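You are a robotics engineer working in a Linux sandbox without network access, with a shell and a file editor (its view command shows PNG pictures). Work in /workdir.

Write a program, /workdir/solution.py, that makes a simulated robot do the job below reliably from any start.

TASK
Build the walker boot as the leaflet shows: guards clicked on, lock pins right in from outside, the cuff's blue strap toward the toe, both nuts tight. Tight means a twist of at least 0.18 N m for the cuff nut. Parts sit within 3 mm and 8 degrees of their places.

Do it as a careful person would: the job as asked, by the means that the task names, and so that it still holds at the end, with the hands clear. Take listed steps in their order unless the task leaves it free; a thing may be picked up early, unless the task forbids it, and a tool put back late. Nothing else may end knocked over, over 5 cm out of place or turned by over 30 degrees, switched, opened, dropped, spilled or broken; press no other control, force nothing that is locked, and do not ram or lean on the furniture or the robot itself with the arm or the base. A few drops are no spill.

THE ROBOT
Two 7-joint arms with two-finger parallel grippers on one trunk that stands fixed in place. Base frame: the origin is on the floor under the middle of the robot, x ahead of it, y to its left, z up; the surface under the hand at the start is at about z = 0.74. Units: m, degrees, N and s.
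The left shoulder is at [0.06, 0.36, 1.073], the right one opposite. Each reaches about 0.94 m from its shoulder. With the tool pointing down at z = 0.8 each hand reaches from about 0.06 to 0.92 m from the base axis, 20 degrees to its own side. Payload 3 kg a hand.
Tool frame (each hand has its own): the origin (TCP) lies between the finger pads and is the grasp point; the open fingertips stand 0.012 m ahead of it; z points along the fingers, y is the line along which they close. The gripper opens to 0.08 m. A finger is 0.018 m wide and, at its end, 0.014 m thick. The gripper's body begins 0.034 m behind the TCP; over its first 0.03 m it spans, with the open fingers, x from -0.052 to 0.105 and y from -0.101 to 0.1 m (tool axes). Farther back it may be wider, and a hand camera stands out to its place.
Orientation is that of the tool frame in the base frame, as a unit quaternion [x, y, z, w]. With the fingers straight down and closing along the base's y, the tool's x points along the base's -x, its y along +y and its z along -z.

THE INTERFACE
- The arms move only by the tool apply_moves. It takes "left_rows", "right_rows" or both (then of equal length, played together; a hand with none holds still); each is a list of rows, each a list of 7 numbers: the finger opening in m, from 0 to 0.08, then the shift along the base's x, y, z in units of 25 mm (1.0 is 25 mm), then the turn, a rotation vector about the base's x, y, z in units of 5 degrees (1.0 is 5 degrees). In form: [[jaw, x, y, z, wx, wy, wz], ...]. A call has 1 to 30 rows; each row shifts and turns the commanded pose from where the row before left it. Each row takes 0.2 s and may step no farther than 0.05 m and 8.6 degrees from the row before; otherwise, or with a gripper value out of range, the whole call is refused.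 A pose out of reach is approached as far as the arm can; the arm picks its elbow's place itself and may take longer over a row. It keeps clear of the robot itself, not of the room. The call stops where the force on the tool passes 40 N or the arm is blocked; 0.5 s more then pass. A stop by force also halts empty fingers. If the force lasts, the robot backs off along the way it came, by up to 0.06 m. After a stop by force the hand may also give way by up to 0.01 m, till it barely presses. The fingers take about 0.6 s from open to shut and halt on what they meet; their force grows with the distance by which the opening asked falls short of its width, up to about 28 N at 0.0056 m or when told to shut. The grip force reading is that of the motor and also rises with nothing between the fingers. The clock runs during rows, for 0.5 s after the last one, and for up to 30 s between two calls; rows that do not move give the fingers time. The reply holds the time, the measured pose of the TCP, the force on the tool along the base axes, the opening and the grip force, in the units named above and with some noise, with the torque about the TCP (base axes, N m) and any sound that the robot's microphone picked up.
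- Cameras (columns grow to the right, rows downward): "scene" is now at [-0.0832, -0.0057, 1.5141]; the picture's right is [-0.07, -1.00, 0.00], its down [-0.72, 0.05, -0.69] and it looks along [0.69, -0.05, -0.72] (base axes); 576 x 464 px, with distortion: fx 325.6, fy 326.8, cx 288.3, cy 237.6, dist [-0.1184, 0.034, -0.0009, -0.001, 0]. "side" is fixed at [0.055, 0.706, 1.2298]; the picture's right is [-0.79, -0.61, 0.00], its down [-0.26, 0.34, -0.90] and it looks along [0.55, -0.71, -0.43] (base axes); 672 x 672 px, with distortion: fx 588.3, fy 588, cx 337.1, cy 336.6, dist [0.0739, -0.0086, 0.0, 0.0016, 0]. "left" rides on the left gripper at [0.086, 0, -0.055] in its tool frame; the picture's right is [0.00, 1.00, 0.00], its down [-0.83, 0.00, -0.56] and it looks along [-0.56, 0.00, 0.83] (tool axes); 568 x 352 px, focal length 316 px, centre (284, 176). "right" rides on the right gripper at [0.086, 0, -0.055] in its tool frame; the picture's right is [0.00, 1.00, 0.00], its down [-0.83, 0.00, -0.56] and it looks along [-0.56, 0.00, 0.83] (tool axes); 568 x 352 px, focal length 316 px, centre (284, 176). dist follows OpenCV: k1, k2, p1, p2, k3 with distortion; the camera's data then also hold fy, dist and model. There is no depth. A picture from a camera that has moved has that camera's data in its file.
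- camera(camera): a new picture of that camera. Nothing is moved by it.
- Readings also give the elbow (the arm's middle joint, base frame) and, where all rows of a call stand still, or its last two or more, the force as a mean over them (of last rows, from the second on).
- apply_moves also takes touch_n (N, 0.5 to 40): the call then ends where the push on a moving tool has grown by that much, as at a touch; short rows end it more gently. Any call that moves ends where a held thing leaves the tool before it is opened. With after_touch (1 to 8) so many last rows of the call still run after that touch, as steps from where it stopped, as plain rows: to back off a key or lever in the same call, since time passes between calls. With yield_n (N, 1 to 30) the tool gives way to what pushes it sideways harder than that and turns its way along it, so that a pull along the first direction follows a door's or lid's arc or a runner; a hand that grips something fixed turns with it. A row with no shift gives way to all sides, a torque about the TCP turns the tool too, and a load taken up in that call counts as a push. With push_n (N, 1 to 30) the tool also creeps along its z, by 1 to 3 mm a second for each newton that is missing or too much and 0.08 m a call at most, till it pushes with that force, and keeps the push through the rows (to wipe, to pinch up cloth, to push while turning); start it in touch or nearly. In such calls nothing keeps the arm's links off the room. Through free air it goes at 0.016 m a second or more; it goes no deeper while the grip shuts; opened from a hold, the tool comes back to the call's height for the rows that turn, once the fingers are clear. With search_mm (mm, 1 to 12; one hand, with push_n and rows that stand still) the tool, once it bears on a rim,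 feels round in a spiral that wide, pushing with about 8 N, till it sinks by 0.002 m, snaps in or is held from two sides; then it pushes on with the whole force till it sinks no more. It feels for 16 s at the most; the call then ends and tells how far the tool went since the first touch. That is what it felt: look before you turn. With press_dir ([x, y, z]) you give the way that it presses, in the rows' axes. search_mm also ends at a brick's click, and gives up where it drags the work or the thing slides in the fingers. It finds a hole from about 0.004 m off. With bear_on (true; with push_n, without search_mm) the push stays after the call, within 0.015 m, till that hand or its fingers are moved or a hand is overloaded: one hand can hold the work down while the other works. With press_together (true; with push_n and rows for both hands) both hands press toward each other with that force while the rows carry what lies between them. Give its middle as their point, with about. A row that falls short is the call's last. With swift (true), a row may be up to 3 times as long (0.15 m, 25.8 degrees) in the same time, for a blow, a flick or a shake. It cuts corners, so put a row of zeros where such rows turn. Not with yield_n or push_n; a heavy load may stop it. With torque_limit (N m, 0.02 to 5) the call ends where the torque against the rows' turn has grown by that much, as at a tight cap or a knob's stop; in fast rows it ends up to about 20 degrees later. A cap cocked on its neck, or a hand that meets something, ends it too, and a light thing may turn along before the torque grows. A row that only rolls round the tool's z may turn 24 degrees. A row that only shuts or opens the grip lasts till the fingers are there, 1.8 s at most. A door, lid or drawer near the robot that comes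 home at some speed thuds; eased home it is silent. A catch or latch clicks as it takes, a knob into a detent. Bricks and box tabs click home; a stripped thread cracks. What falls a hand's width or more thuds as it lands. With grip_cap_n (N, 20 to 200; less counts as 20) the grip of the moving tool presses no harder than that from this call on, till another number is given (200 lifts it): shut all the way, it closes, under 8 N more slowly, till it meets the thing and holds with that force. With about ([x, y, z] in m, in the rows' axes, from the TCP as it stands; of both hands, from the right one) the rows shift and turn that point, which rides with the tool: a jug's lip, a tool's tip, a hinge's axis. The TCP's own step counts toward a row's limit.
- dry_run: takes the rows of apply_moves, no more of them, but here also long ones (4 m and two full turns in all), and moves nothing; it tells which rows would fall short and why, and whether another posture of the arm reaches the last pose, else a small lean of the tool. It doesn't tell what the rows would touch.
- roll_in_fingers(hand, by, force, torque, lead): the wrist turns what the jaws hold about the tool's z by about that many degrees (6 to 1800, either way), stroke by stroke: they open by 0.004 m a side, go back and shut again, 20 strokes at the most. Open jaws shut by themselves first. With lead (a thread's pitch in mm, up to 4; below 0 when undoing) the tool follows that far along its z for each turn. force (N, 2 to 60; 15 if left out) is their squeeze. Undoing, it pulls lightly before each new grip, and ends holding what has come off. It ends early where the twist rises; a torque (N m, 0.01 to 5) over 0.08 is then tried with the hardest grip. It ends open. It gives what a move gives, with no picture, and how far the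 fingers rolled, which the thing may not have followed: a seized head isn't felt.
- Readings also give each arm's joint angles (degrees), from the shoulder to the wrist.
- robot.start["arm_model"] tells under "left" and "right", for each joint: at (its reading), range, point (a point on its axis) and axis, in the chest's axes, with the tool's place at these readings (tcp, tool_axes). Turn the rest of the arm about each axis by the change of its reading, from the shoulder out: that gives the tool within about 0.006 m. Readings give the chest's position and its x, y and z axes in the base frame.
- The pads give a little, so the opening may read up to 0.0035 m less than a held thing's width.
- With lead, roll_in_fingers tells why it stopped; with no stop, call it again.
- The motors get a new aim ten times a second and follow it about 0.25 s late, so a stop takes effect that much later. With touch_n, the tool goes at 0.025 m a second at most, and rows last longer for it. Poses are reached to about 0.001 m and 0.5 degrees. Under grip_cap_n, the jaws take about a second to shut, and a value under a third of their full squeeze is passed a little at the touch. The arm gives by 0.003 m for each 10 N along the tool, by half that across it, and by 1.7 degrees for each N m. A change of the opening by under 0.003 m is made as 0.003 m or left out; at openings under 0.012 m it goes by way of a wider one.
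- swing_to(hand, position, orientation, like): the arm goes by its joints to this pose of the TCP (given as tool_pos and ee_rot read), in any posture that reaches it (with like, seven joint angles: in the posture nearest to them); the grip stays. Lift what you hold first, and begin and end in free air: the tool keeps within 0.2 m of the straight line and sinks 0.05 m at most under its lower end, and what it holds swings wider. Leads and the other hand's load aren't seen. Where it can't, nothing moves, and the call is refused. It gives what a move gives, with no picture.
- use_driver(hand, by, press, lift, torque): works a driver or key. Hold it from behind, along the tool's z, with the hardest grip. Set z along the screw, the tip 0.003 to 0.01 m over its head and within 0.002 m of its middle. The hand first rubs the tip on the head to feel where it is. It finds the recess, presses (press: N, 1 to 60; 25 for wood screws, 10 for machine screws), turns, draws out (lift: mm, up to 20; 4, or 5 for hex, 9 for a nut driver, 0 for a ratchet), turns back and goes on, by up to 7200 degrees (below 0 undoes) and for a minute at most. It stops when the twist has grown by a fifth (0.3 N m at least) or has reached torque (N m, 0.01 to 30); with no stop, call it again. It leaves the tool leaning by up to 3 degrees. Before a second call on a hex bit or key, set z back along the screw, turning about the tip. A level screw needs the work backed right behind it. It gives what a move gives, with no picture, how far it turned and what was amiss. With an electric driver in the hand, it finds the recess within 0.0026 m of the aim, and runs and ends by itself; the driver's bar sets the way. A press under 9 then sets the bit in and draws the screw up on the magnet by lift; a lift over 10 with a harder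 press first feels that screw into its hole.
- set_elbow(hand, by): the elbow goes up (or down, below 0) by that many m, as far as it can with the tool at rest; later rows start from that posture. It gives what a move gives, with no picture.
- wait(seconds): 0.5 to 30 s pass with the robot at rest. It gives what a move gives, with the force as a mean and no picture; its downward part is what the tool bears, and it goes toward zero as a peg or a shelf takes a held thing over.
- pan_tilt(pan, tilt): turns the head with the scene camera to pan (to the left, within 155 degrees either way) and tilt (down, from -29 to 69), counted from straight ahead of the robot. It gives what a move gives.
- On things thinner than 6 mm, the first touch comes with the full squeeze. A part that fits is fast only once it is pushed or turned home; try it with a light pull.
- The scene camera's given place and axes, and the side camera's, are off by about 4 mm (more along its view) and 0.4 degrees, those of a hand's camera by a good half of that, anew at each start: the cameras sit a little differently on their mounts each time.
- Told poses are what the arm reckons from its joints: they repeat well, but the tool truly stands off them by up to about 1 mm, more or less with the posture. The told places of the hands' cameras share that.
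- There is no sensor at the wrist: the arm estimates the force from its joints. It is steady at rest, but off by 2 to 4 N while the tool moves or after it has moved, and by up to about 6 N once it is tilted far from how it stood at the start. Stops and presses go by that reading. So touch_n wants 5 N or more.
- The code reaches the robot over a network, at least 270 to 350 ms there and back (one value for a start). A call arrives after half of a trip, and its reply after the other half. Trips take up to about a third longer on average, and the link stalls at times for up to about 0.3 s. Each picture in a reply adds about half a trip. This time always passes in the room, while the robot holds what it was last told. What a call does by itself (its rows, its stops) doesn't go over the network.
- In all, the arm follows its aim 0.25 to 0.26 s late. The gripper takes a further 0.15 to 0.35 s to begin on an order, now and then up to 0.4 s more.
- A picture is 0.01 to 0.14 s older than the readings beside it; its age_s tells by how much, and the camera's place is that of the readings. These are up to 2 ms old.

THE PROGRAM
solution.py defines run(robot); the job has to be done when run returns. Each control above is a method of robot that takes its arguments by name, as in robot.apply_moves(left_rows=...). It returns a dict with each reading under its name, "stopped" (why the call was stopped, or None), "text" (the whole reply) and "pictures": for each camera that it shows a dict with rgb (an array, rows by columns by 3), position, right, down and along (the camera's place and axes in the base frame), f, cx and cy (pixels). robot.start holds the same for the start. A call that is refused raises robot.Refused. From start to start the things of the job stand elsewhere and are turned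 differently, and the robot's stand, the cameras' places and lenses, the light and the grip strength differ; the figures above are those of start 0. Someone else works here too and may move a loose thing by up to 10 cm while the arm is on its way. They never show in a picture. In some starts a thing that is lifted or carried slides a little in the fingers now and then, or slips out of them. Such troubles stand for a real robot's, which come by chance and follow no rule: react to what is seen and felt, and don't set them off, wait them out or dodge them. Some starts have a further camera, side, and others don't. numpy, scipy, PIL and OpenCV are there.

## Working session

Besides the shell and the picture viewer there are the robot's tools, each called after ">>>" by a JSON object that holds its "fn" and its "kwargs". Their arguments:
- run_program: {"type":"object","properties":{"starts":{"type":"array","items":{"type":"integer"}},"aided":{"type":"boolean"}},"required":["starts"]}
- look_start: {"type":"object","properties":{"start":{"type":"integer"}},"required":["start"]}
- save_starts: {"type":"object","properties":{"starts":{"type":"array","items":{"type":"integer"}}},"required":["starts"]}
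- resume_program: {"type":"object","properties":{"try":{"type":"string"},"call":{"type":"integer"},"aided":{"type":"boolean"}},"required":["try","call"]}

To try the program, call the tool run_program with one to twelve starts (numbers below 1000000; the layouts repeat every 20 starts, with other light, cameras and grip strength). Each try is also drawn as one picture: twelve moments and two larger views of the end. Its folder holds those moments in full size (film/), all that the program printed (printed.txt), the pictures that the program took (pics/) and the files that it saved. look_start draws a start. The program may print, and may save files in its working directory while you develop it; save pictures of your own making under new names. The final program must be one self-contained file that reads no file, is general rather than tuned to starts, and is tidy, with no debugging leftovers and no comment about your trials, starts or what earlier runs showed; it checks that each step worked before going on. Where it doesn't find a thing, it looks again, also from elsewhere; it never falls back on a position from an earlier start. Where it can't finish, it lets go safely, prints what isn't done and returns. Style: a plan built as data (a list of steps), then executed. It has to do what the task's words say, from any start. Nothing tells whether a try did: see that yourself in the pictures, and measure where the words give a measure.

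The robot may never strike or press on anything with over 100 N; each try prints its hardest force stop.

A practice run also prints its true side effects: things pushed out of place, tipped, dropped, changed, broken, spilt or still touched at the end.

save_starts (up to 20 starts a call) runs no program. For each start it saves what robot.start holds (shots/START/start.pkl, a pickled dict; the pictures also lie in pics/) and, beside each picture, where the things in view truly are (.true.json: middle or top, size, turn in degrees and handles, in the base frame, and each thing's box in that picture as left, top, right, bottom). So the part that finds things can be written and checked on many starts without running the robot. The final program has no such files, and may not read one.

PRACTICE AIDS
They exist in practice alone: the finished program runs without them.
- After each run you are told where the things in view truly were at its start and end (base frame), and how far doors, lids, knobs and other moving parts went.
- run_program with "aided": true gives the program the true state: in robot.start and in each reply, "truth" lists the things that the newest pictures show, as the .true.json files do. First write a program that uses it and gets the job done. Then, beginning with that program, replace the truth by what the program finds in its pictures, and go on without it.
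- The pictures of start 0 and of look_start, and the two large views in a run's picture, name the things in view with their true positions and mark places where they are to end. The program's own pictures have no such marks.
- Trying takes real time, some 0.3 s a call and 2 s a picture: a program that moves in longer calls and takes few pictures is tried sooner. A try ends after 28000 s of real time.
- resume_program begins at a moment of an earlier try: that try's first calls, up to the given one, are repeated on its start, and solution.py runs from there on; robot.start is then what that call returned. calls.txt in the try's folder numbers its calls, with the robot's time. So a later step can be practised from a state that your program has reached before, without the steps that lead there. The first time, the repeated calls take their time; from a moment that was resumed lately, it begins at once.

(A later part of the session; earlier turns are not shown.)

```bash
cd /workdir && cat src/a_base.py src/b_shape.py src/c_models.py
```

```text
"""Builds the walker boot with two arms.

Lengths are in mm and angles in degrees, except in the calls to the robot.
A pose is a 4 x 4 matrix. The frame of a part is the one it has in the finished
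boot: x across the boot, y toward the heel, z up.
"""
from dataclasses import dataclass, field
from functools import cache
from itertools import islice

import cv2
import numpy as np
from scipy.spatial import cKDTree
from scipy.spatial.transform import Rotation

X, Y, Z = np.eye(3)


# ---------------------------------------------------------------- poses

def unit(v):
    v = np.asarray(v, float)
    return v / np.maximum(np.linalg.norm(v, axis=-1, keepdims=True), 1e-12)


def pose(rotation=None, position=(0, 0, 0)):
    T = np.eye(4)
    if rotation is not None:
        T[:3, :3] = rotation
    T[:3, 3] = position
    return T


def shift(x=0.0, y=0.0, z=0.0):
    return pose(None, (x, y, z))


def turn(axis, angle):
    return pose(Rotation.from_rotvec(unit(axis) * angle, degrees=True).as_matrix())


def frame(position, y_axis, z_axis):
    """The pose at `position` with the given z, and y as near the given one as can be."""
    z = unit(z_axis)
    x = unit(np.cross(y_axis, z))
    return pose(np.column_stack([x, np.cross(z, x), z]), position)


def inv(T):
    return pose(T[:3, :3].T, -T[:3, :3].T @ T[:3, 3])


def apply(T, points):
    return np.asarray(points, float) @ T[:3, :3].T + T[:3, 3]


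def twist(v):
    """The pose of a shift v[:3] and a rotation vector v[3:]."""
    return pose(Rotation.from_rotvec(v[3:], degrees=True).as_matrix(), v[:3])


def untwist(T):
    return np.r_[T[:3, 3], Rotation.from_matrix(T[:3, :3]).as_rotvec(degrees=True)]


def gap(A, B):
    """Distance and angle between two poses."""
    v = untwist(inv(A) @ B)
    return float(np.linalg.norm(v[:3])), float(np.linalg.norm(v[3:]))


def angle_between(a, b):
    return float(np.degrees(np.arccos(np.clip(unit(a) @ unit(b), -1, 1))))


def heading(v):
    return float(np.degrees(np.arctan2(v[1], v[0])))


def wrap(angle):
    return (angle + 180) % 360 - 180


def raised(T, height):
    return shift(z=height) @ T


def backed(tool, distance):
    return tool @ shift(z=-distance)


def line(A, B, step, turn_step):
    """Poses that lead straight from A to B, without A."""
    distance, angle = gap(A, B)
    n = max(1, int(np.ceil(distance / step)), int(np.ceil(angle / turn_step)))
    change = untwist(inv(A) @ B)
    return [A @ twist(change * (k + 1) / n) for k in range(n)]


class Trouble(Exception):
    """Something did not go as planned; the step is tried again."""


# ---------------------------------------------------------------- shapes

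def arc(cx, cy, radius, start, end, pieces):
    a = np.radians(np.linspace(start, end, pieces + 1))
    return np.column_stack([cx + radius * np.cos(a), cy + radius * np.sin(a)])


def circle(cx, cy, radius, pieces=24):
    return arc(cx, cy, radius, 0, 360, pieces)[:-1]


def rectangle(cx, cy, width, length, corner=0.0, pieces=4):
    points = []
    for k, (sx, sy) in enumerate([(1, 1), (-1, 1), (-1, -1), (1, -1)]):
        x, y = cx + sx * (width / 2 - corner), cy + sy * (length / 2 - corner)
        points.append(arc(x, y, corner, 90 * k, 90 * k + 90, pieces) if corner else [[x, y]])
    return np.vstack(points)


def spread(length, step):
    """Evenly spread shares of a length, at most `step` apart."""
    n = max(1, int(np.ceil(length / step - 0.01)))
    return (np.arange(n) + 0.5) / n


ALONG_X = frame((0, 0, 0), Z, X)  # outline in (y, z), drawn out along x


@dataclass
class Prism:
    """An anticlockwise outline drawn out from `low` to `high`; a flat one is a mark on a face."""
    outline: np.ndarray
    low: float
    high: float
    colour: str = ""
    frame: np.ndarray = field(default_factory=pose)
    rims: str = "both"  # which of its rims show as edges: both, high or low

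    def rim(self, step):
        """Points along the outline, with its direction and outward normal at each."""
        sides = np.roll(self.outline, -1, 0) - self.outline
        shares = [spread(length, step) for length in np.linalg.norm(sides, axis=1)]
        side = np.repeat(np.arange(len(sides)), [len(s) for s in shares])
        along = np.column_stack([unit(sides[side]), np.zeros(len(side))])
        return self.outline[side] + sides[side] * np.concatenate(shares)[:, None], along, np.cross(along, Z)

    def edges(self, step):
        """Points on the edges: place, direction, the two faces' normals, and whether it is a crease."""
        xy, along, out = self.rim(step)
        rows = []
        for name, z, up in (("high", self.high, Z), ("low", self.low, -Z)):
            if self.rims in ("both", name):
                cap = np.tile(up, (len(xy), 1))
                rows.append((np.column_stack([xy, np.full(len(xy), z)]), along, cap,
                             out if self.high > self.low else cap, np.ones(len(xy), bool)))
        after = self.rim(np.inf)[2]
        before = np.roll(after, 1, 0)
        for share in spread(self.high - self.low, step) if self.high > self.low else ():
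            z = np.full(len(after), self.low + (self.high - self.low) * share)
            rows.append((np.column_stack([self.outline, z]), np.tile(Z, (len(z), 1)), before, after,
                         (before * after).sum(1) < 0.6))
        p, t, n1, n2, crease = (np.concatenate(c) for c in zip(*rows))
        R = self.frame[:3, :3].T
        return apply(self.frame, p), t @ R, n1 @ R, n2 @ R, crease

    def skin(self, step):
        """Points spread over the faces, and their normals."""
        lo, hi = self.outline.min(0), self.outline.max(0)
        axes = [lo[k] + (hi[k] - lo[k]) * spread(hi[k] - lo[k], step) for k in (0, 1)]
        xy = np.stack(np.meshgrid(*axes), -1).reshape(-1, 2)
        xy = xy[self.covers(xy)]
        rim, _, out = self.rim(step)
        layers = [(xy, self.high, np.tile(Z, (len(xy), 1))), (xy, self.low, np.tile(-Z, (len(xy), 1)))]
        layers += [(rim, self.low + (self.high - self.low) * s, out) for s in spread(self.high - self.low, step)]
        points = np.vstack([np.column_stack([p, np.full(len(p), z)]) for p, z, _ in layers])
        return apply(self.frame, points), np.vstack([n for _, _, n in layers]) @ self.frame[:3, :3].T

    def covers(self, xy):
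        a, b = self.outline, np.roll(self.outline, -1, 0)
        x, y = xy[:, :1], xy[:, 1:2]
        straddles = (a[:, 1] > y) != (b[:, 1] > y)
        rise = np.where(a[:, 1] == b[:, 1], 1.0, b[:, 1] - a[:, 1])
        return (straddles & (x < a[:, 0] + (y - a[:, 1]) * (b[:, 0] - a[:, 0]) / rise)).sum(1) % 2 == 1

    def hides(self, points, eye):
        """Which points this prism hides from the eye."""
        hidden = np.zeros(len(points), bool)
        if self.high <= self.low:
            return hidden
        back = inv(self.frame)
        p = apply(back, points)
        d = apply(back, eye) - p
        d[np.abs(d) < 1e-9] = 1e-9
        lo, hi = np.r_[self.outline.min(0), self.low], np.r_[self.outline.max(0), self.high]
        t0, t1 = (lo - p) / d, (hi - p) / d
        near = np.flatnonzero(np.maximum(np.minimum(t0, t1).max(1), 0) < np.minimum(np.maximum(t0, t1).min(1), 1))
        if not len(near):
            return hidden
        p, d = p[near], d[near]
        a, e = self.outline, np.roll(self.outline, -1, 0) - self.outline
        det = d[:, :1] * e[:, 1] - d[:, 1:2] * e[:, 0]
        det[np.abs(det) < 1e-12] = 1e-12
        wx, wy = a[:, 0] - p[:, :1], a[:, 1] - p[:, 1:2]
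        t, s = (wx * e[:, 1] - wy * e[:, 0]) / det, (wx * d[:, 1:2] - wy * d[:, :1]) / det
        z = p[:, 2:] + t * d[:, 2:]
        hit = ((t > 0) & (t < 1) & (s >= 0) & (s <= 1) & (z > self.low) & (z < self.high)).any(1)
        for level in (self.low, self.high):
            t = (level - p[:, 2]) / d[:, 2]
            hit |= (t > 0) & (t < 1) & self.covers(p[:, :2] + t[:, None] * d[:, :2])
        hidden[near] = hit
        return hidden


def mark(outline, level, facing=1, at=None):
    return Prism(outline, level, level, "", pose() if at is None else at, "high" if facing > 0 else "low")


class Shape:
    """A thing as a set of prisms, with points along its edges and over its faces."""

    def __init__(self, prisms, step=2.5):
        self.prisms = prisms
        columns = zip(*(p.edges(step) for p in prisms))
        self.points, self.tangents, self.normal1, self.normal2, self.crease = map(np.concatenate, columns)
        skins = [(*p.skin(2 * step), p.colour) for p in prisms if p.high > p.low]
        self.skin, self.skin_normal = (np.vstack([s[k] for s in skins]) for k in (0, 1))
        self.skin_colour = np.concatenate([np.full(len(s[0]), s[2]) for s in skins])
        self.cloud = np.vstack([self.points[self.crease], self.skin])
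        self.middle = (self.points.min(0) + self.points.max(0)) / 2
        self.radius = np.linalg.norm(self.points - self.middle, axis=1).max()

    def hides(self, points, eye):
        hidden = np.zeros(len(points), bool)
        ray = unit(eye - points)
        if len(points) and np.linalg.norm(np.cross(self.middle - points, ray), axis=1).min() < self.radius:
            for prism in self.prisms:
                hidden |= prism.hides(points, eye)
        return hidden

    def seen_from(self, eye):
        """Indices of the edge points that show from the eye."""
        ray = unit(eye - self.points)
        front1, front2 = (self.normal1 * ray).sum(1), (self.normal2 * ray).sum(1)
        shows = np.where(self.crease, np.maximum(front1, front2) > 0.12, (front1 > 0) != (front2 > 0))
        i = np.flatnonzero(shows)
        lifted = self.points[i] + 0.2 * unit(self.normal1[i] + self.normal2[i]) + 0.3 * ray[i]
        return i[~self.hides(lifted, eye)]

    def faces_seen_from(self, eye):
        """Indices of the face points that show from the eye."""
        i = np.flatnonzero((self.skin_normal * unit(eye - self.skin)).sum(1) > 0.3)
        return i[~self.hides(self.skin[i] + 0.3 * self.skin_normal[i], eye)]


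# ---------------------------------------------------------------- the parts' shapes

TABLE = 740.0  # height of the table's top
BOARD = 8.0  # thickness of the two boards
BED = 28.0  # height of the sole's top
HEEL_Y, TOE_Y = 90.0, -82.0  # centres of the sole's two round ends
TOWER_X, TOWER_Y, TOWER_TOP, TOWER_WIDTH = 56.0, 78.0, 66.0, 21.4
PEGS = ((31, 124.2), (38.7, -117.3))  # one of each pair, at the heel and at the toe
PIN_Z, PIN_HEAD = 50.0, 14.5
BAR_LENGTH, STUD_TIP = 160.0, 178.0
SIDES = (-1, 1)


def sole_shape():
    def outline(heel, toe):
        a = np.degrees(np.arcsin((toe - heel) / (HEEL_Y - TOE_Y)))
        return np.vstack([arc(0, HEEL_Y, heel, a, 180 - a, 16), arc(0, TOE_Y, toe, 180 - a, 360 + a, 16)])

    prisms = [Prism(outline(51.8, 58.0), 6, 27.1, "dark", rims="high"), mark(outline(39.0, 45.1), 28.3)]
    prisms += [Prism(rectangle(0, y, 18, 30, 4, 3), 27.1, 30.6, "grey", rims="high") for y in (94, -49)]
    for s in SIDES:
        x = s * TOWER_X
        prisms += [Prism(rectangle(x, TOWER_Y, TOWER_WIDTH, 47.5), 18.6, TOWER_TOP, "dark"),
                   mark(rectangle(x, TOWER_Y, 8.6, 32.5), TOWER_TOP)]
        prisms += [mark(circle(TOWER_Y, PIN_Z, 3.2, 12), x + f * TOWER_WIDTH / 2, f, ALONG_X) for f in SIDES]
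        prisms += [Prism(circle(s * px, py, 2.5, 8), 27.1, 35.5, "grey", rims="high") for px, py in PEGS]
    return Shape(prisms)


def wedge_shape(colour, ramp, lip, keyed):
    body = np.vstack([arc(0, 4.1, 28.05, 0, 180, 16), [[-28.05, ramp], [28.05, ramp]]])
    slope = np.array([[lip, 0], [ramp, 0], [ramp, 10.3], [lip, 1.1]])
    prisms = [Prism(body, 0, 10.3, colour), Prism(slope, -28.05, 28.05, colour, ALONG_X)]
    if keyed:
        prisms.append(Prism(rectangle(0, 0, 17.6, 29.4, 4, 3), 10.3, 13.2, colour, rims="high"))
    return Shape(prisms)


def cushion_shape():
    return Shape([Prism(rectangle(0, 0, 56.2, 92, 20.4, 6), 0, 10, "grey")])


def guard_shape(outer, cut, height, toward):
    inner = outer - 12.1
    a, b = np.degrees(np.arcsin([cut / outer, cut / inner]))
    band = np.vstack([arc(0, 0, outer, a, 180 - a, 14), arc(0, 0, inner, 180 - b, b, 14)])
    return Shape([Prism(toward * band, 0, height, "grey")])


def upright_shape():
    prisms = [Prism(rectangle(0, 0, 7.8, 31.8), 1.2, BAR_LENGTH, "grey"),
              Prism(circle(0, 0, 2.95, 10), BAR_LENGTH, STUD_TIP - 1.2, "grey", rims="high"),
              Prism(circle(0, 72, 22.9, 32), -6, 6, "grey", ALONG_X)]
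    for f in SIDES:
        prisms += [mark(circle(0, 72, 18.1, 32), 8 * f, f, ALONG_X), mark(circle(0, 72, 4.4, 12), 8 * f, f, ALONG_X),
                   mark(circle(0, 22, 3.5, 12), 3.9 * f, f, ALONG_X)]
    return Shape(prisms)


def pin_shape():
    return Shape([Prism(arc(0, 0, 9.6, 22.5, 337.5, 7), -14, -0.8, "red", ALONG_X),
                  Prism(circle(0, 0, 2.9, 10), -0.8, 22, "grey", ALONG_X, "high")], 1.5)


def nut_shape():
    return Shape([Prism(circle(0, 0, 12.5), 7, 18.8, "red"), mark(circle(0, 0, 3.4, 12), 18.8),
                  Prism(circle(0, 0, 6.7, 12), 0, 7, "grey", rims="low"), mark(circle(0, 0, 3.2, 12), 0, -1)], 1.5)


def cuff_shape():
    def ring(outer, inner, start, end):
        return np.vstack([arc(0, 0, outer, start, end, 22), arc(0, 0, inner, end, start, 22)])

    prisms = [Prism(ring(49.9, 44, -18.8, 198.8), 0, 39.8, "dark"), Prism(ring(49.9, 44, 198.8, 341.2), 0, 31.7, "blue"),
              Prism(ring(44, 42, -14, 194), 2.2, 37.7, "grey")]
    for s in SIDES:
        hole = circle(s * TOWER_X, 0, 4, 12)
        prisms += [Prism(rectangle(s * 56.5, 0, 24.8, 27.8, 3.8, 3), 40, 44.8, "dark"),
                   mark(hole, 44.8), mark(hole, 40, -1)]
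    return Shape(prisms)


def board_shape():
    return Shape([Prism(rectangle(0, 0, 268, 270), 0, BOARD, "wood", rims="high")], 5)


def leaflet_shape():
    lean = shift(z=2.6) @ turn(X, 62)
    panels = [(x, y, 101.5) for x in (-152.3, -50.8, 50.8, 152.3) for y in (140, 228)]
    panels += [(-152.3, 52, 101.5), (-27, 52, 149), (125.2, 52, 155.5)]
    drawings = [(-150, 222, 60, 24), (-24, 45, 36, 36), (100, 50, 60, 34), (52, 205, 50, 24), (150, 205, 50, 24)]
    return Shape([Prism(rectangle(0, 148.5, 420, 297), -3, 0, "paper", lean, "high")]
                 + [mark(rectangle(x, y, width, 88), 0, 1, lean) for x, y, width in panels]
                 + [Prism(rectangle(*box), 0, 0.6, "ink", lean, "none") for box in drawings], 6)
```

```bash
cd /workdir && cat src/d_vision.py src/e_arm.py src/f_hand.py
```

```text
# ---------------------------------------------------------------- seeing

COLOURS = {  # against the table's white: log(red / green), log(blue / green), their tolerance, and the range of green
    "grey": (0.0, 0.02, 0.15, 0, 9), "dark": (0.0, 0.02, 0.22, 0, 0.75), "wood": (0.22, -0.34, 0.16, 0, 9),
    "blue": (-0.45, 0.48, 0.3, 0, 9), "green": (-0.48, -0.5, 0.27, 0, 9), "yellow": (0.17, -0.9, 0.3, 0, 9),
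    "red": (1.1, 0.0, 0.5, 0, 9), "paper": (0.03, -0.04, 0.1, 0.75, 9), "ink": (0.0, 0.0, 0.5, 0, 0.75)}


def sample(image, uv, method=cv2.INTER_LINEAR):
    return cv2.remap(image, uv[..., 0].astype(np.float32), uv[..., 1].astype(np.float32), method)


def white_of(rgb):
    """The colour of the table in a picture that shows much of it."""
    pixels = cv2.resize(rgb, None, fx=0.25, fy=0.25, interpolation=cv2.INTER_AREA).reshape(-1, 3) + 1.0
    pixels = pixels[pixels.min(1) > np.percentile(pixels.min(1), 50)]
    tint = np.log(pixels[:, [0, 2]] / pixels[:, 1:2])
    crowd = (np.abs(tint[::8, None] - tint[None]).max(2) < 0.02).sum(1)
    return np.median(pixels[np.abs(tint - tint[::8][crowd.argmax()]).max(1) < 0.03], 0)


def camera_pose(picture):
    return frame(np.array(picture["position"]) * 1000, picture["down"], picture["along"])


class View:
    """A picture and its camera; `hands` are the shapes and poses of the hands in front of it."""

    def __init__(self, picture, white=None):
        rgb, self.f = picture["rgb"], picture["f"]
        self.centre = np.array([picture["cx"], picture["cy"]]) - 0.5
        if "dist" in picture:
            lens = np.array([[self.f, 0, self.centre[0]], [0, picture["fy"], self.centre[1]], [0, 0, 1]])
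            rgb = cv2.undistort(rgb, lens, np.array(picture["dist"]), None, lens * [[1] * 3, [1, self.f / picture["fy"], 1], [1] * 3])
        self.told = self.pose = camera_pose(picture)
        self.white = white_of(rgb) if white is None else white
        self.image = cv2.GaussianBlur(np.sqrt(rgb.astype(np.float32) * 128), (0, 0), 0.55)
        self.size = np.array(rgb.shape[1::-1])
        self.hands = []
        self.rgb = rgb
        self._likeness = {}

    def pixels(self, local):
        return self.f * local[..., :2] / np.maximum(local[..., 2:], 1.0) + self.centre

    def coarseness(self, local):
        """How many pixels count as one: close by, a shape's own errors outweigh the picture's."""
        return np.maximum(1, 0.6 * self.f / local[:, 2])

    def footprint(self, level):
        """Where the picture's corners lie on a level plane, as far as 2 m away."""
        corners = np.array([[0, 0], [1, 0], [0, 1], [1, 1]]) * self.size
        rays = unit(np.column_stack([(corners - self.centre) / self.f, np.ones(4)])) @ self.pose[:3, :3].T
        drop = self.pose[2, 3] - level
        return self.pose[:2, 3] + rays[:, :2] * drop / np.maximum(-rays[:, 2:], drop / 2000)

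    def shows(self, points, camera, blockers, border=2):
        """Which of these points lie in the picture with nothing in front of them."""
        local = apply(inv(camera), points)
        uv = self.pixels(local)
        ok = (local[:, 2] > 30) & (uv > border).all(1) & (uv < self.size - 1 - border).all(1)
        for shape, T in self.hands + blockers:
            back = inv(T)
            ok[ok] = ~shape.hides(apply(back, points[ok]), apply(back, camera[:3, 3]))
        return ok

    def free_of(self, solids):
        """A picture that is 0 where the solids show and 1 elsewhere."""
        free = np.ones(self.size[::-1], np.uint8)
        for shape, T in solids + self.hands:
            for prism in shape.prisms:
                M = inv(self.pose) @ T @ prism.frame
                rims = [apply(M, np.insert(prism.outline, 2, z, 1)) for z in (prism.low, prism.high)]
                if min(rim[:, 2].min() for rim in rims) > 5:
                    low, high = (self.pixels(rim).round().astype(np.int32) for rim in rims)
                    for polygon in (low, high, *np.stack([low, high, np.roll(high, 1, 0), np.roll(low, 1, 0)], 1)):
                        cv2.fillPoly(free, [polygon], 0)
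        return cv2.erode(free, np.ones((3, 3))).astype(np.float32)

    def likeness(self, colour):
        """For each pixel, how well it has that colour, from 0 to 1."""
        if colour not in self._likeness:
            rgb = (cv2.GaussianBlur(self.rgb.astype(np.float32), (0, 0), 0.8) + 6) / (self.white + 6).astype(np.float32)
            a, b, tolerance, low, high = COLOURS[colour]
            off = np.hypot(np.log(rgb[..., 0] / rgb[..., 1]) - a, np.log(rgb[..., 2] / rgb[..., 1]) - b)
            bright = np.clip(0.5 + 5 * np.minimum(rgb[..., 1] - (low or -1), high - rgb[..., 1]), 0, 1)
            like = np.clip(2 - 1.3 * off / tolerance, 0, 1) * bright
            self._likeness[colour] = like.astype(np.float32)
        return self._likeness[colour]

    def edges_near(self, shape, T, camera, blockers, reach):
        """Looks across each visible edge point of a shape for the picture's edge.

        Gives the points, the edge's normal in the picture, the pixel found and a weight (0 for none).
        """
        M = inv(camera) @ T
        i = shape.seen_from(inv(M)[:3, 3])
        i = i[self.shows(apply(T, shape.points[i]), camera, blockers)]
        local = apply(M, shape.points[i])
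        uv = self.pixels(local)
        along = self.pixels(local + shape.tangents[i] @ M[:3, :3].T) - uv
        keep = np.linalg.norm(along, axis=1) > 0.2 * self.f / local[:, 2]
        i, uv, along = i[keep], uv[keep], unit(along[keep])
        normal = along[:, ::-1] * [1, -1]
        if not len(i):
            return shape.points[i], normal, uv, np.zeros(0)
        reach = round(reach * np.median(self.coarseness(local)))
        steps = np.arange(-reach - 1, reach + 1.01, 0.5)
        line = uv[:, None] + normal[:, None] * steps[None, :, None]
        lines = [sample(self.image, line + side * along[:, None], cv2.INTER_CUBIC) for side in (-1.2, 0, 1.2)]
        mean = sum(lines) / 3
        slope = np.linalg.norm(mean[:, 2:] - mean[:, :-2], axis=2)
        skew = np.linalg.norm(lines[2] - lines[0], axis=2)[:, 2:-2] / 2.4
        inside = ((line > 1) & (line < self.size - 2)).all(2)[:, 2:-2]
        top = slope[:, 1:-1]
        peak = (top >= slope[:, :-2]) & (top > slope[:, 2:]) & (top > 2.5) & (skew < 0.5 * top) & inside
        merit = peak * np.sqrt(np.minimum(top, 30)) * np.exp(-0.5 * (steps[2:-2] / (0.8 * reach)) ** 2)
        row, j = np.arange(len(i)), merit.argmax(1)
        a, b, c = slope[row, j], slope[row, j + 1], slope[row, j + 2]
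        offset = steps[j + 2] + np.clip(0.25 * (a - c) / np.minimum(a - 2 * b + c, -1e-6), -0.5, 0.5)
        return shape.points[i], normal, uv + normal * offset[:, None], peak[row, j] * np.clip(b / 12, 0, 1)


@dataclass(eq=False)
class Slack:
    """The freedom of a pose in a fit: a shift and a turn about `pivot`, each likely within its sigma."""
    sigma: tuple
    pivot: np.ndarray = field(default_factory=pose)
    value: np.ndarray = field(default_factory=lambda: np.zeros(6))

    def motion(self):
        return self.pivot @ twist(self.value) @ inv(self.pivot)


@dataclass(eq=False)
class Match:
    """A shape being fitted to pictures, and how many of its edge points each picture should show and does show."""
    shape: Shape
    guess: np.ndarray
    slack: Slack
    tally: dict = field(default_factory=dict)

    @classmethod
    def free(cls, shape, guess, sigma):
        return cls(shape, guess, Slack(sigma, shift(*apply(guess, shape.middle))))

    def share(self, *views):
        due, found = np.sum([self.tally[view] for view in views or self.tally], 0)
        return float(found / (due + 5))

    @property
    def pose(self):
        return self.slack.motion() @ self.guess


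def fit(matches, views, blockers=(), reaches=(6, 4, 3, 2, 2), cameras=None):
    """Moves the matches, and the cameras that have a slack, till the shapes' edges lie on the pictures' edges."""
    cameras = cameras or {}
    slacks = list(dict.fromkeys([m.slack for m in matches] + list(cameras.values())))
    columns = {s: slice(6 * k, 6 * k + 6) for k, s in enumerate(slacks)}
    firmness = 1 / np.concatenate([s.sigma for s in slacks]) ** 2
    for reach in reaches:
        slopes, misses, weights, owners = [], [], [], []
        for view in views:
            camera = view.pose @ cameras[view].motion() if view in cameras else view.pose
            for m in matches:
                others = list(blockers) + [(o.shape, o.pose) for o in matches if o is not m]
                points, normal, found, weight = view.edges_near(m.shape, m.pose, camera, others, reach)
                world = apply(m.pose, points)
                local = apply(inv(camera), world)
                normal = normal / view.coarseness(local)[:, None]
                pull = view.f / local[:, 2:] * np.column_stack([normal, -(normal * local[:, :2]).sum(1) / local[:, 2]])
                J = np.zeros((len(points), len(firmness)))
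                pivot = m.slack.pivot
                turned = pull @ camera[:3, :3].T @ pivot[:3, :3]
                arm = apply(inv(pivot), world) - m.slack.value[:3]
                J[:, columns[m.slack]] = np.hstack([turned, np.radians(np.cross(arm, turned))])
                if view in cameras:
                    J[:, columns[cameras[view]]] = -np.hstack([pull, np.radians(np.cross(local, pull))])
                slopes.append(J)
                misses.append(((view.pixels(local) - found) * normal).sum(1))
                weights.append(weight)
                owners.append((m, view))
        J, miss, weight = np.vstack(slopes), np.concatenate(misses), np.concatenate(weights)
        value, step = np.concatenate([s.value for s in slacks]), np.zeros(len(firmness))
        for width in np.linspace(reach, max(0.7, reach / 3), 6):
            w = weight / (1 + ((miss + J @ step) / width) ** 2) ** 2
            step = -np.linalg.solve(J.T @ (J * w[:, None]) + np.diag(firmness), J.T @ (w * miss) + firmness * value)
        for s in slacks:
            s.value = s.value + step[columns[s]]
    hit = (weight > 0) & (np.abs(miss + J @ step) < 0.9)
    for (m, view), hits in zip(owners, np.split(hit, np.cumsum([len(w) for w in weights]))):
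        m.tally[view] = len(hits), int(hits.sum())


def colour_share(shape, T, views, blockers=()):
    """How much of a shape's visible faces have their colour in the pictures (the worst colour counts half)."""
    found = {}
    for view in views:
        i = shape.faces_seen_from(apply(inv(T), view.pose[:3, 3]))
        i = i[view.shows(apply(T, shape.skin[i]), view.pose, list(blockers))]
        for colour in set(shape.skin_colour[i]):
            uv = view.pixels(apply(inv(view.pose) @ T, shape.skin[i[shape.skin_colour[i] == colour]]))
            found.setdefault(colour, []).extend(sample(view.likeness(colour), uv[None])[0])
    if not found:
        return 0.0
    vivid = [np.mean(v) for colour, v in found.items() if colour not in ("grey", "dark") and len(v) > 5]
    overall = np.mean(np.concatenate(list(found.values())))
    return float((overall + min(vivid + [overall])) / 2)


def search(shape, rest, view, area, yaws, keep, known):
    """The likeliest poses of a shape that lies as `rest` does, anywhere in `area` (x0, x1, y0, y1).

    The picture is redrawn from above at the heights of the shape's edges, and the
    shape's outline and colours are slid over it at each yaw.
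    """
    cell = float(np.clip(shape.radius / 28, 1.3, 4.0))
    pad = int(shape.radius / cell) + 2
    xs, ys = (np.arange(lo - pad * cell, hi + pad * cell, cell) for lo, hi in (area[:2], area[2:]))
    rest = shift(*-apply(rest, shape.middle)[:2]) @ rest
    eye = apply(inv(rest), [0, 0, rest[2, 3] + 2000])
    edge = shape.seen_from(eye)
    edge = edge[np.abs(shape.tangents[edge] @ rest[2, :3]) < 0.6]
    edge = edge[np.linspace(0, len(edge) - 1, 90).astype(int)]
    face = shape.faces_seen_from(eye)
    groups = [face[shape.skin_colour[face] == colour] for colour in sorted(set(shape.skin_colour[face]))]
    face = np.concatenate([group[np.linspace(0, len(group) - 1, 36 // len(groups)).astype(int)] for group in groups])
    points = apply(rest, np.vstack([shape.points[edge], shape.skin[face]]))
    directions = shape.tangents[edge] @ rest[:3, :3].T
    slant = np.degrees(np.arctan2(directions[:, 1], directions[:, 0])) + 90
    top = points[:, 2].max()
    levels = top - np.round((top - points[:, 2]) / 6) * 6
    free = view.free_of(known)
    layers = {}

    def layer(level, kind):
        if level not in layers:
            to_camera = inv(view.pose).astype(np.float32)
            local = xs[:, None, None] * to_camera[:3, 0] + ys[:, None] * to_camera[:3, 1] + apply(to_camera, level * Z)
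            uv = view.pixels(local)
            image = cv2.GaussianBlur(sample(view.image, uv), (0, 0), 0.7)
            gx, gy = cv2.Sobel(image, -1, 0, 1) / 8, cv2.Sobel(image, -1, 1, 0) / 8
            a, b = (gx * gx - gy * gy).sum(2), 2 * (gx * gy).sum(2)
            size = np.hypot(a, b) + 1e-6
            inside = cv2.erode(sample(free, uv), np.ones((3, 3)))
            strength = inside * size / (size + 16)
            layers[level] = {"uv": uv, "inside": inside, "a": a / size, "b": b / size, "strength": strength}
        maps = layers[level]
        if kind not in maps:
            if isinstance(kind, str):
                maps[kind] = sample(view.likeness(kind), maps["uv"]) * maps["inside"] * np.float32(0.4 / len(face))
            else:
                twice = np.radians(kind * 30.0)
                agree = np.maximum(0, maps["a"] * float(np.cos(twice)) + maps["b"] * float(np.sin(twice))) ** 2
                near = cv2.dilate(agree * maps["strength"], np.ones((3, 3)))
                maps[kind] = cv2.GaussianBlur(near, (0, 0), 0.8) * np.float32(0.6 / len(edge))
        return maps[kind]

    nx, ny = len(xs) - 2 * pad, len(ys) - 2 * pad
    peaks = []
    for yaw in yaws:
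        offsets = pad + np.round(apply(turn(Z, yaw), points)[:, :2] / cell).astype(int)
        kinds = [*(np.round((slant + yaw) / 15).astype(int) % 12), *shape.skin_colour[face]]
        score = np.zeros((nx, ny), np.float32)
        for (i, j), level, kind in zip(offsets, levels, kinds):
            score += layer(level, kind)[i:i + nx, j:j + ny]
        i, j = np.nonzero((score >= cv2.dilate(score, np.ones((9, 9)))) & (score > 0.4))
        peaks += [(score[i[k], j[k]], xs[i[k] + pad], ys[j[k] + pad], yaw) for k in np.argsort(-score[i, j])[:keep]]
    best = []
    for peak in sorted(peaks, reverse=True):
        if len(best) < keep and all(np.hypot(peak[1] - b[1], peak[2] - b[2]) > 8 * cell or abs(wrap(peak[3] - b[3])) > 25
                                    for b in best):
            best.append(peak)
    return [(float(score), shift(x, y) @ turn(Z, yaw) @ rest) for score, x, y, yaw in best]


# ---------------------------------------------------------------- the arms' joints

LINK_RADIUS = 72.0


def apart(a, b):
    """The gap between two arms' bodies."""
    return (np.linalg.norm(a[0][:, None] - b[0], axis=2) - a[1][:, None] - b[1]).min()


class Arm:
    """Kinematics of one arm; every method takes many postures at once."""
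    REST = np.array([0.0, 0.0, 0.0, 120.0, 0.0, 60.0, -45.0])
    STIFF = np.array([0.2, 0.5, 1.5, 0.0, 0.3, 0.2, 0.02])

    def __init__(self, model, chest):
        self.at, self.range = np.array(model["at"]), np.array(model["range"])
        self.points = apply(chest, np.array(model["point"]) * 1000)
        self.axes = unit(np.array(model["axis"]) @ chest[:3, :3].T)
        self.tool = chest @ frame(np.array(model["tcp"]) * 1000, *model["tool_axes"][1:])

    def forward(self, q):
        """The tool's poses, and a point and the axis of each joint."""
        T = np.tile(np.eye(4), (len(q), 1, 1))
        points, axes = np.zeros((len(q), 7, 3)), np.zeros((len(q), 7, 3))
        for j, (point, axis) in enumerate(zip(self.points, self.axes)):
            points[:, j], axes[:, j] = T[:, :3, :3] @ point + T[:, :3, 3], T[:, :3, :3] @ axis
            a = np.radians(q[:, j] - self.at[j])[:, None, None]
            K = np.cross(np.eye(3), axis)
            step = np.tile(np.eye(4), (len(q), 1, 1))
            step[:, :3, :3] += np.sin(a) * K + (1 - np.cos(a)) * (K @ K)
            step[:, :3, 3] = point - step[:, :3, :3] @ point
            T = T @ step
        return T @ self.tool, points, axes

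    def body(self, q):
        """Points along the arm's links and over the hand in one posture, and how thick the arm is at each."""
        (tool,), (points,), _ = self.forward(np.array([q]))
        joints = [*points[2:], apply(tool, -110 * Z)]
        links = np.vstack([np.linspace(a, b, 8) for a, b in zip(joints, joints[1:])])
        hand = apply(tool, hand_shape(80, True).skin[::25])
        return np.vstack([links, hand]), np.repeat([LINK_RADIUS, 0], [len(links), len(hand)])

    def strain(self, q):
        """How awkward postures are, and the slope of that."""
        low = np.maximum(0, 1 - (q - self.range[:, 0]) / 30)
        high = np.maximum(0, 1 - (self.range[:, 1] - q) / 30)
        off = (q - self.REST) / 60
        value = (self.STIFF * off ** 2 + 3 * (low ** 2 + high ** 2)).sum(1)
        return value, 2 * self.STIFF * off / 60 + 6 * (high - low) / 30

    def solve(self, targets, seeds=None, rounds=50):
        """Easy postures for the tool poses and their strain, which is infinite out of reach."""
        targets = np.asarray(targets)
        if seeds is None:
            tries = [self.solve(targets, self.REST + [0, 0, 0, 0, 0, 0, roll], rounds) for roll in (-90, 90)]
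            better = tries[0][1] <= tries[1][1]
            return np.where(better[:, None], tries[0][0], tries[1][0]), np.minimum(tries[0][1], tries[1][1])
        q = np.array(np.broadcast_to(seeds, (len(targets), 7)))
        for k in range(rounds + 1):
            T, points, axes = self.forward(q)
            miss = np.hstack([(targets[:, :3, 3] - T[:, :3, 3]) / 300,
                              Rotation.from_matrix(targets[:, :3, :3] @ T[:, :3, :3].transpose(0, 2, 1)).as_rotvec()])
            if k == rounds:
                break
            J = np.concatenate([np.cross(axes, T[:, None, :3, 3] - points) / 300, axes], 2).transpose(0, 2, 1)
            back = J.transpose(0, 2, 1) @ np.linalg.inv(J @ J.transpose(0, 2, 1) + 0.002 * np.eye(6))
            ease = -np.radians(150 * self.strain(q)[1])[..., None] * (k < rounds - 6)
            step = np.degrees(back @ (miss[..., None] - J @ ease) + ease)[..., 0]
            step /= np.maximum(1, np.abs(step).max(1, keepdims=True) / 20)
            q = np.clip(q + step, self.range[:, 0] + 5, self.range[:, 1] - 5)
        reached = (np.linalg.norm(miss, axis=1) < 0.004) & (q[:, 3] > 42)
        return q, np.where(reached, self.strain(q)[0], np.inf)


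# ---------------------------------------------------------------- the hands

DOWN = turn(Y, 180)  # fingers down, camera toward the robot
HAND_BOXES = np.array([  # opposite corners in the tool frame; the last two are the camera's rod and the camera
    [[-23, -103, -60], [23, 103, -34]], [[-32, -103, -110], [32, 103, -60]], [[-53, -17, -82], [-20, 17, -45]],
    [[-50, -50, -290], [50, 50, -107]], [[-75, -75, -152], [0, 75, -110]],
    [[25, -8, -102], [80, 8, -62]], [[72, -17, -85], [111, 17, -48]]], float)
HAND_CORNERS = np.array([np.where(high, box[1], box[0]) for box in HAND_BOXES for high in np.ndindex(2, 2, 2)])
TIP, PAD = 12.0, 9.0  # how far a fingertip stands ahead of the tool's origin, and half its width


def hand_gaps(tool, opening, cloud):
    """How far the fingers, and the rest of the hand, keep from the points and the table."""
    p = apply(inv(tool), cloud)
    p = p[(np.abs(p - [20, 0, -140]) < [140, 150, 200]).all(1)]
    outside = np.maximum(0, np.maximum(HAND_BOXES[:, 0] - p[:, None], p[:, None] - HAND_BOXES[:, 1]))
    body = min(np.sqrt((outside ** 2).sum(2).min(initial=2500)), apply(tool, HAND_CORNERS)[:, 2].min() - TABLE)
    x, y, z = np.abs(p[:, 0]), np.abs(p[:, 1]) - opening / 2, p[:, 2]
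    faces = [x - np.interp(z, [-34, -6], [11, PAD]), y - np.interp(z, [-24, -6], [26, 14.4]), -y, z - TIP, -34 - z]
    return np.max(faces, 0).min(initial=50), body


@cache
def hand_shape(opening, whole):
    """The fingers, or the whole hand, as something that hides things from a camera."""
    profile = np.array([[-1, TIP + 1.5], [-1, -36], [28, -36], [28, -23], [16, -4], [16, TIP + 1.5]])
    fingers = [Prism(profile + [opening / 2, 0], -PAD - 2, PAD + 2, "", turn(Z, a) @ ALONG_X) for a in (0, 180)]
    boxes = [Prism(rectangle(*box.mean(0)[:2], *(box[1] - box[0])[:2]), *box[:, 2]) for box in HAND_BOXES]
    return Shape(fingers + (boxes if whole else []), 6)


class Hand:
    """One arm with its gripper and camera. `aim` is the pose it was last told to take."""

    def __init__(self, robot, name, side):
        self.robot, self.name, self.side = robot, name, side
        start = robot.start
        chest = frame(np.array(start["chest position"]) * 1000, *start["chest axes"][1:])
        self.arm = Arm(start["arm_model"][name], chest)
        self.read(start)
        self.aim, self.jaw = self.pose, 80.0
        self.told_mount = inv(self.pose) @ camera_pose(start["pictures"][name])
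        self.mount_error, self.white = pose(), None
        self.load, self.hold = None, None  # the part it holds, and that part's pose in the tool frame

    def read(self, reply):
        rotation = Rotation.from_quat(reply[f"{self.name}_ee_rot"]).as_matrix()
        self.pose = pose(rotation, np.array(reply[f"{self.name}_tool_pos"]) * 1000)
        self.joints = np.array(reply[f"{self.name}_joint angles"])
        self.width = reply[f"{self.name}_grip_width"] * 1000
        self.force = np.array(reply.get(f"{self.name}_mean force", reply[f"{self.name}_force"]))
        self.reply = reply

    def rows(self, poses):
        rows = []
        for last, T in zip([self.aim, *poses], poses):
            spin = Rotation.from_matrix(T[:3, :3] @ last[:3, :3].T).as_rotvec(degrees=True)
            rows.append([float(v) for v in (self.jaw / 1000, *(T - last)[:3, 3] / 25, *spin / 5)])
        return rows

    def follow(self, poses, **options):
        """Goes through the poses; tells why it stopped early, if it did."""
        for k in range(0, len(poses), 30):
            part = poses[k:k + 30]
            self.read(self.robot.apply_moves(**{f"{self.name}_rows": self.rows(part)}, **options))
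            self.aim = part[-1]
            log(f"   {self.name} rows {len(part)} {options} -> {self.pose[:3, 3].round(1)} off {(self.pose - self.aim)[:3, 3].round(1)} F {self.force} w {self.width:.1f} {self.reply['stopped'] or ''} {sounds(self.reply)}")  #DBG
            stop = self.reply["stopped"] or next((v for k, v in self.reply.items() if "out of reach" in k), None)
            if stop:
                if not self.reply["stopped"]: log('   SHORT', stop, self.joints)  #DBG
                self.aim = self.pose if gap(self.aim, self.pose)[1] > 1 else pose(self.aim[:3, :3], self.pose[:3, 3])
                return stop
        return None

    def move(self, target, step=20.0, **options):
        return self.follow(line(self.aim, target, step, 5), **options)

    def go(self, target, step=20.0):
        """A straight move through free air."""
        stop = self.move(target, step)
        if stop:
            raise Trouble(f"the {self.name} hand was stopped: {stop}")

    def swing(self, target, joints):
        """Settles the arm into a posture, if the robot finds a way to."""
        quaternion = Rotation.from_matrix(target[:3, :3]).as_quat()
        try:
            self.read(self.robot.swing_to(hand=self.name, position=list(target[:3, 3] / 1000),
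                                          orientation=list(quaternion), like=[float(q) for q in joints]))
        except self.robot.Refused:
            log('   SWING REFUSED', self.joints, joints.round())  #DBG
            return
        self.aim = target
        log(f"   {self.name} swing -> {self.pose[:3, 3].round(1)} q {self.joints.round()} dq {np.abs(self.joints - joints).max():.0f} {self.reply['stopped'] or ''} {sounds(self.reply)}")  #DBG

    def set_jaw(self, opening):
        self.jaw = float(np.clip(opening, 0, 80))
        self.follow([self.aim] * 4)

    def sight(self, point, distance, yaw, lean=0.0, roll=0.0):
        """The tool pose from which the camera has the point in clear view at that distance."""
        tool = turn(Z, yaw) @ DOWN @ turn(X, roll) @ turn(Y, lean)
        return shift(*(point - apply(tool @ self.told_mount, distance * unit([0, -0.08, 1])))) @ tool

    def look(self):
        view = View(self.robot.camera(camera=self.name)["pictures"][self.name], self.white)
        view.pose = view.told @ self.mount_error
        self.pose = view.told @ inv(self.told_mount)
        view.hands = [(hand_shape(round(self.width), False), self.pose)]
        return view
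```

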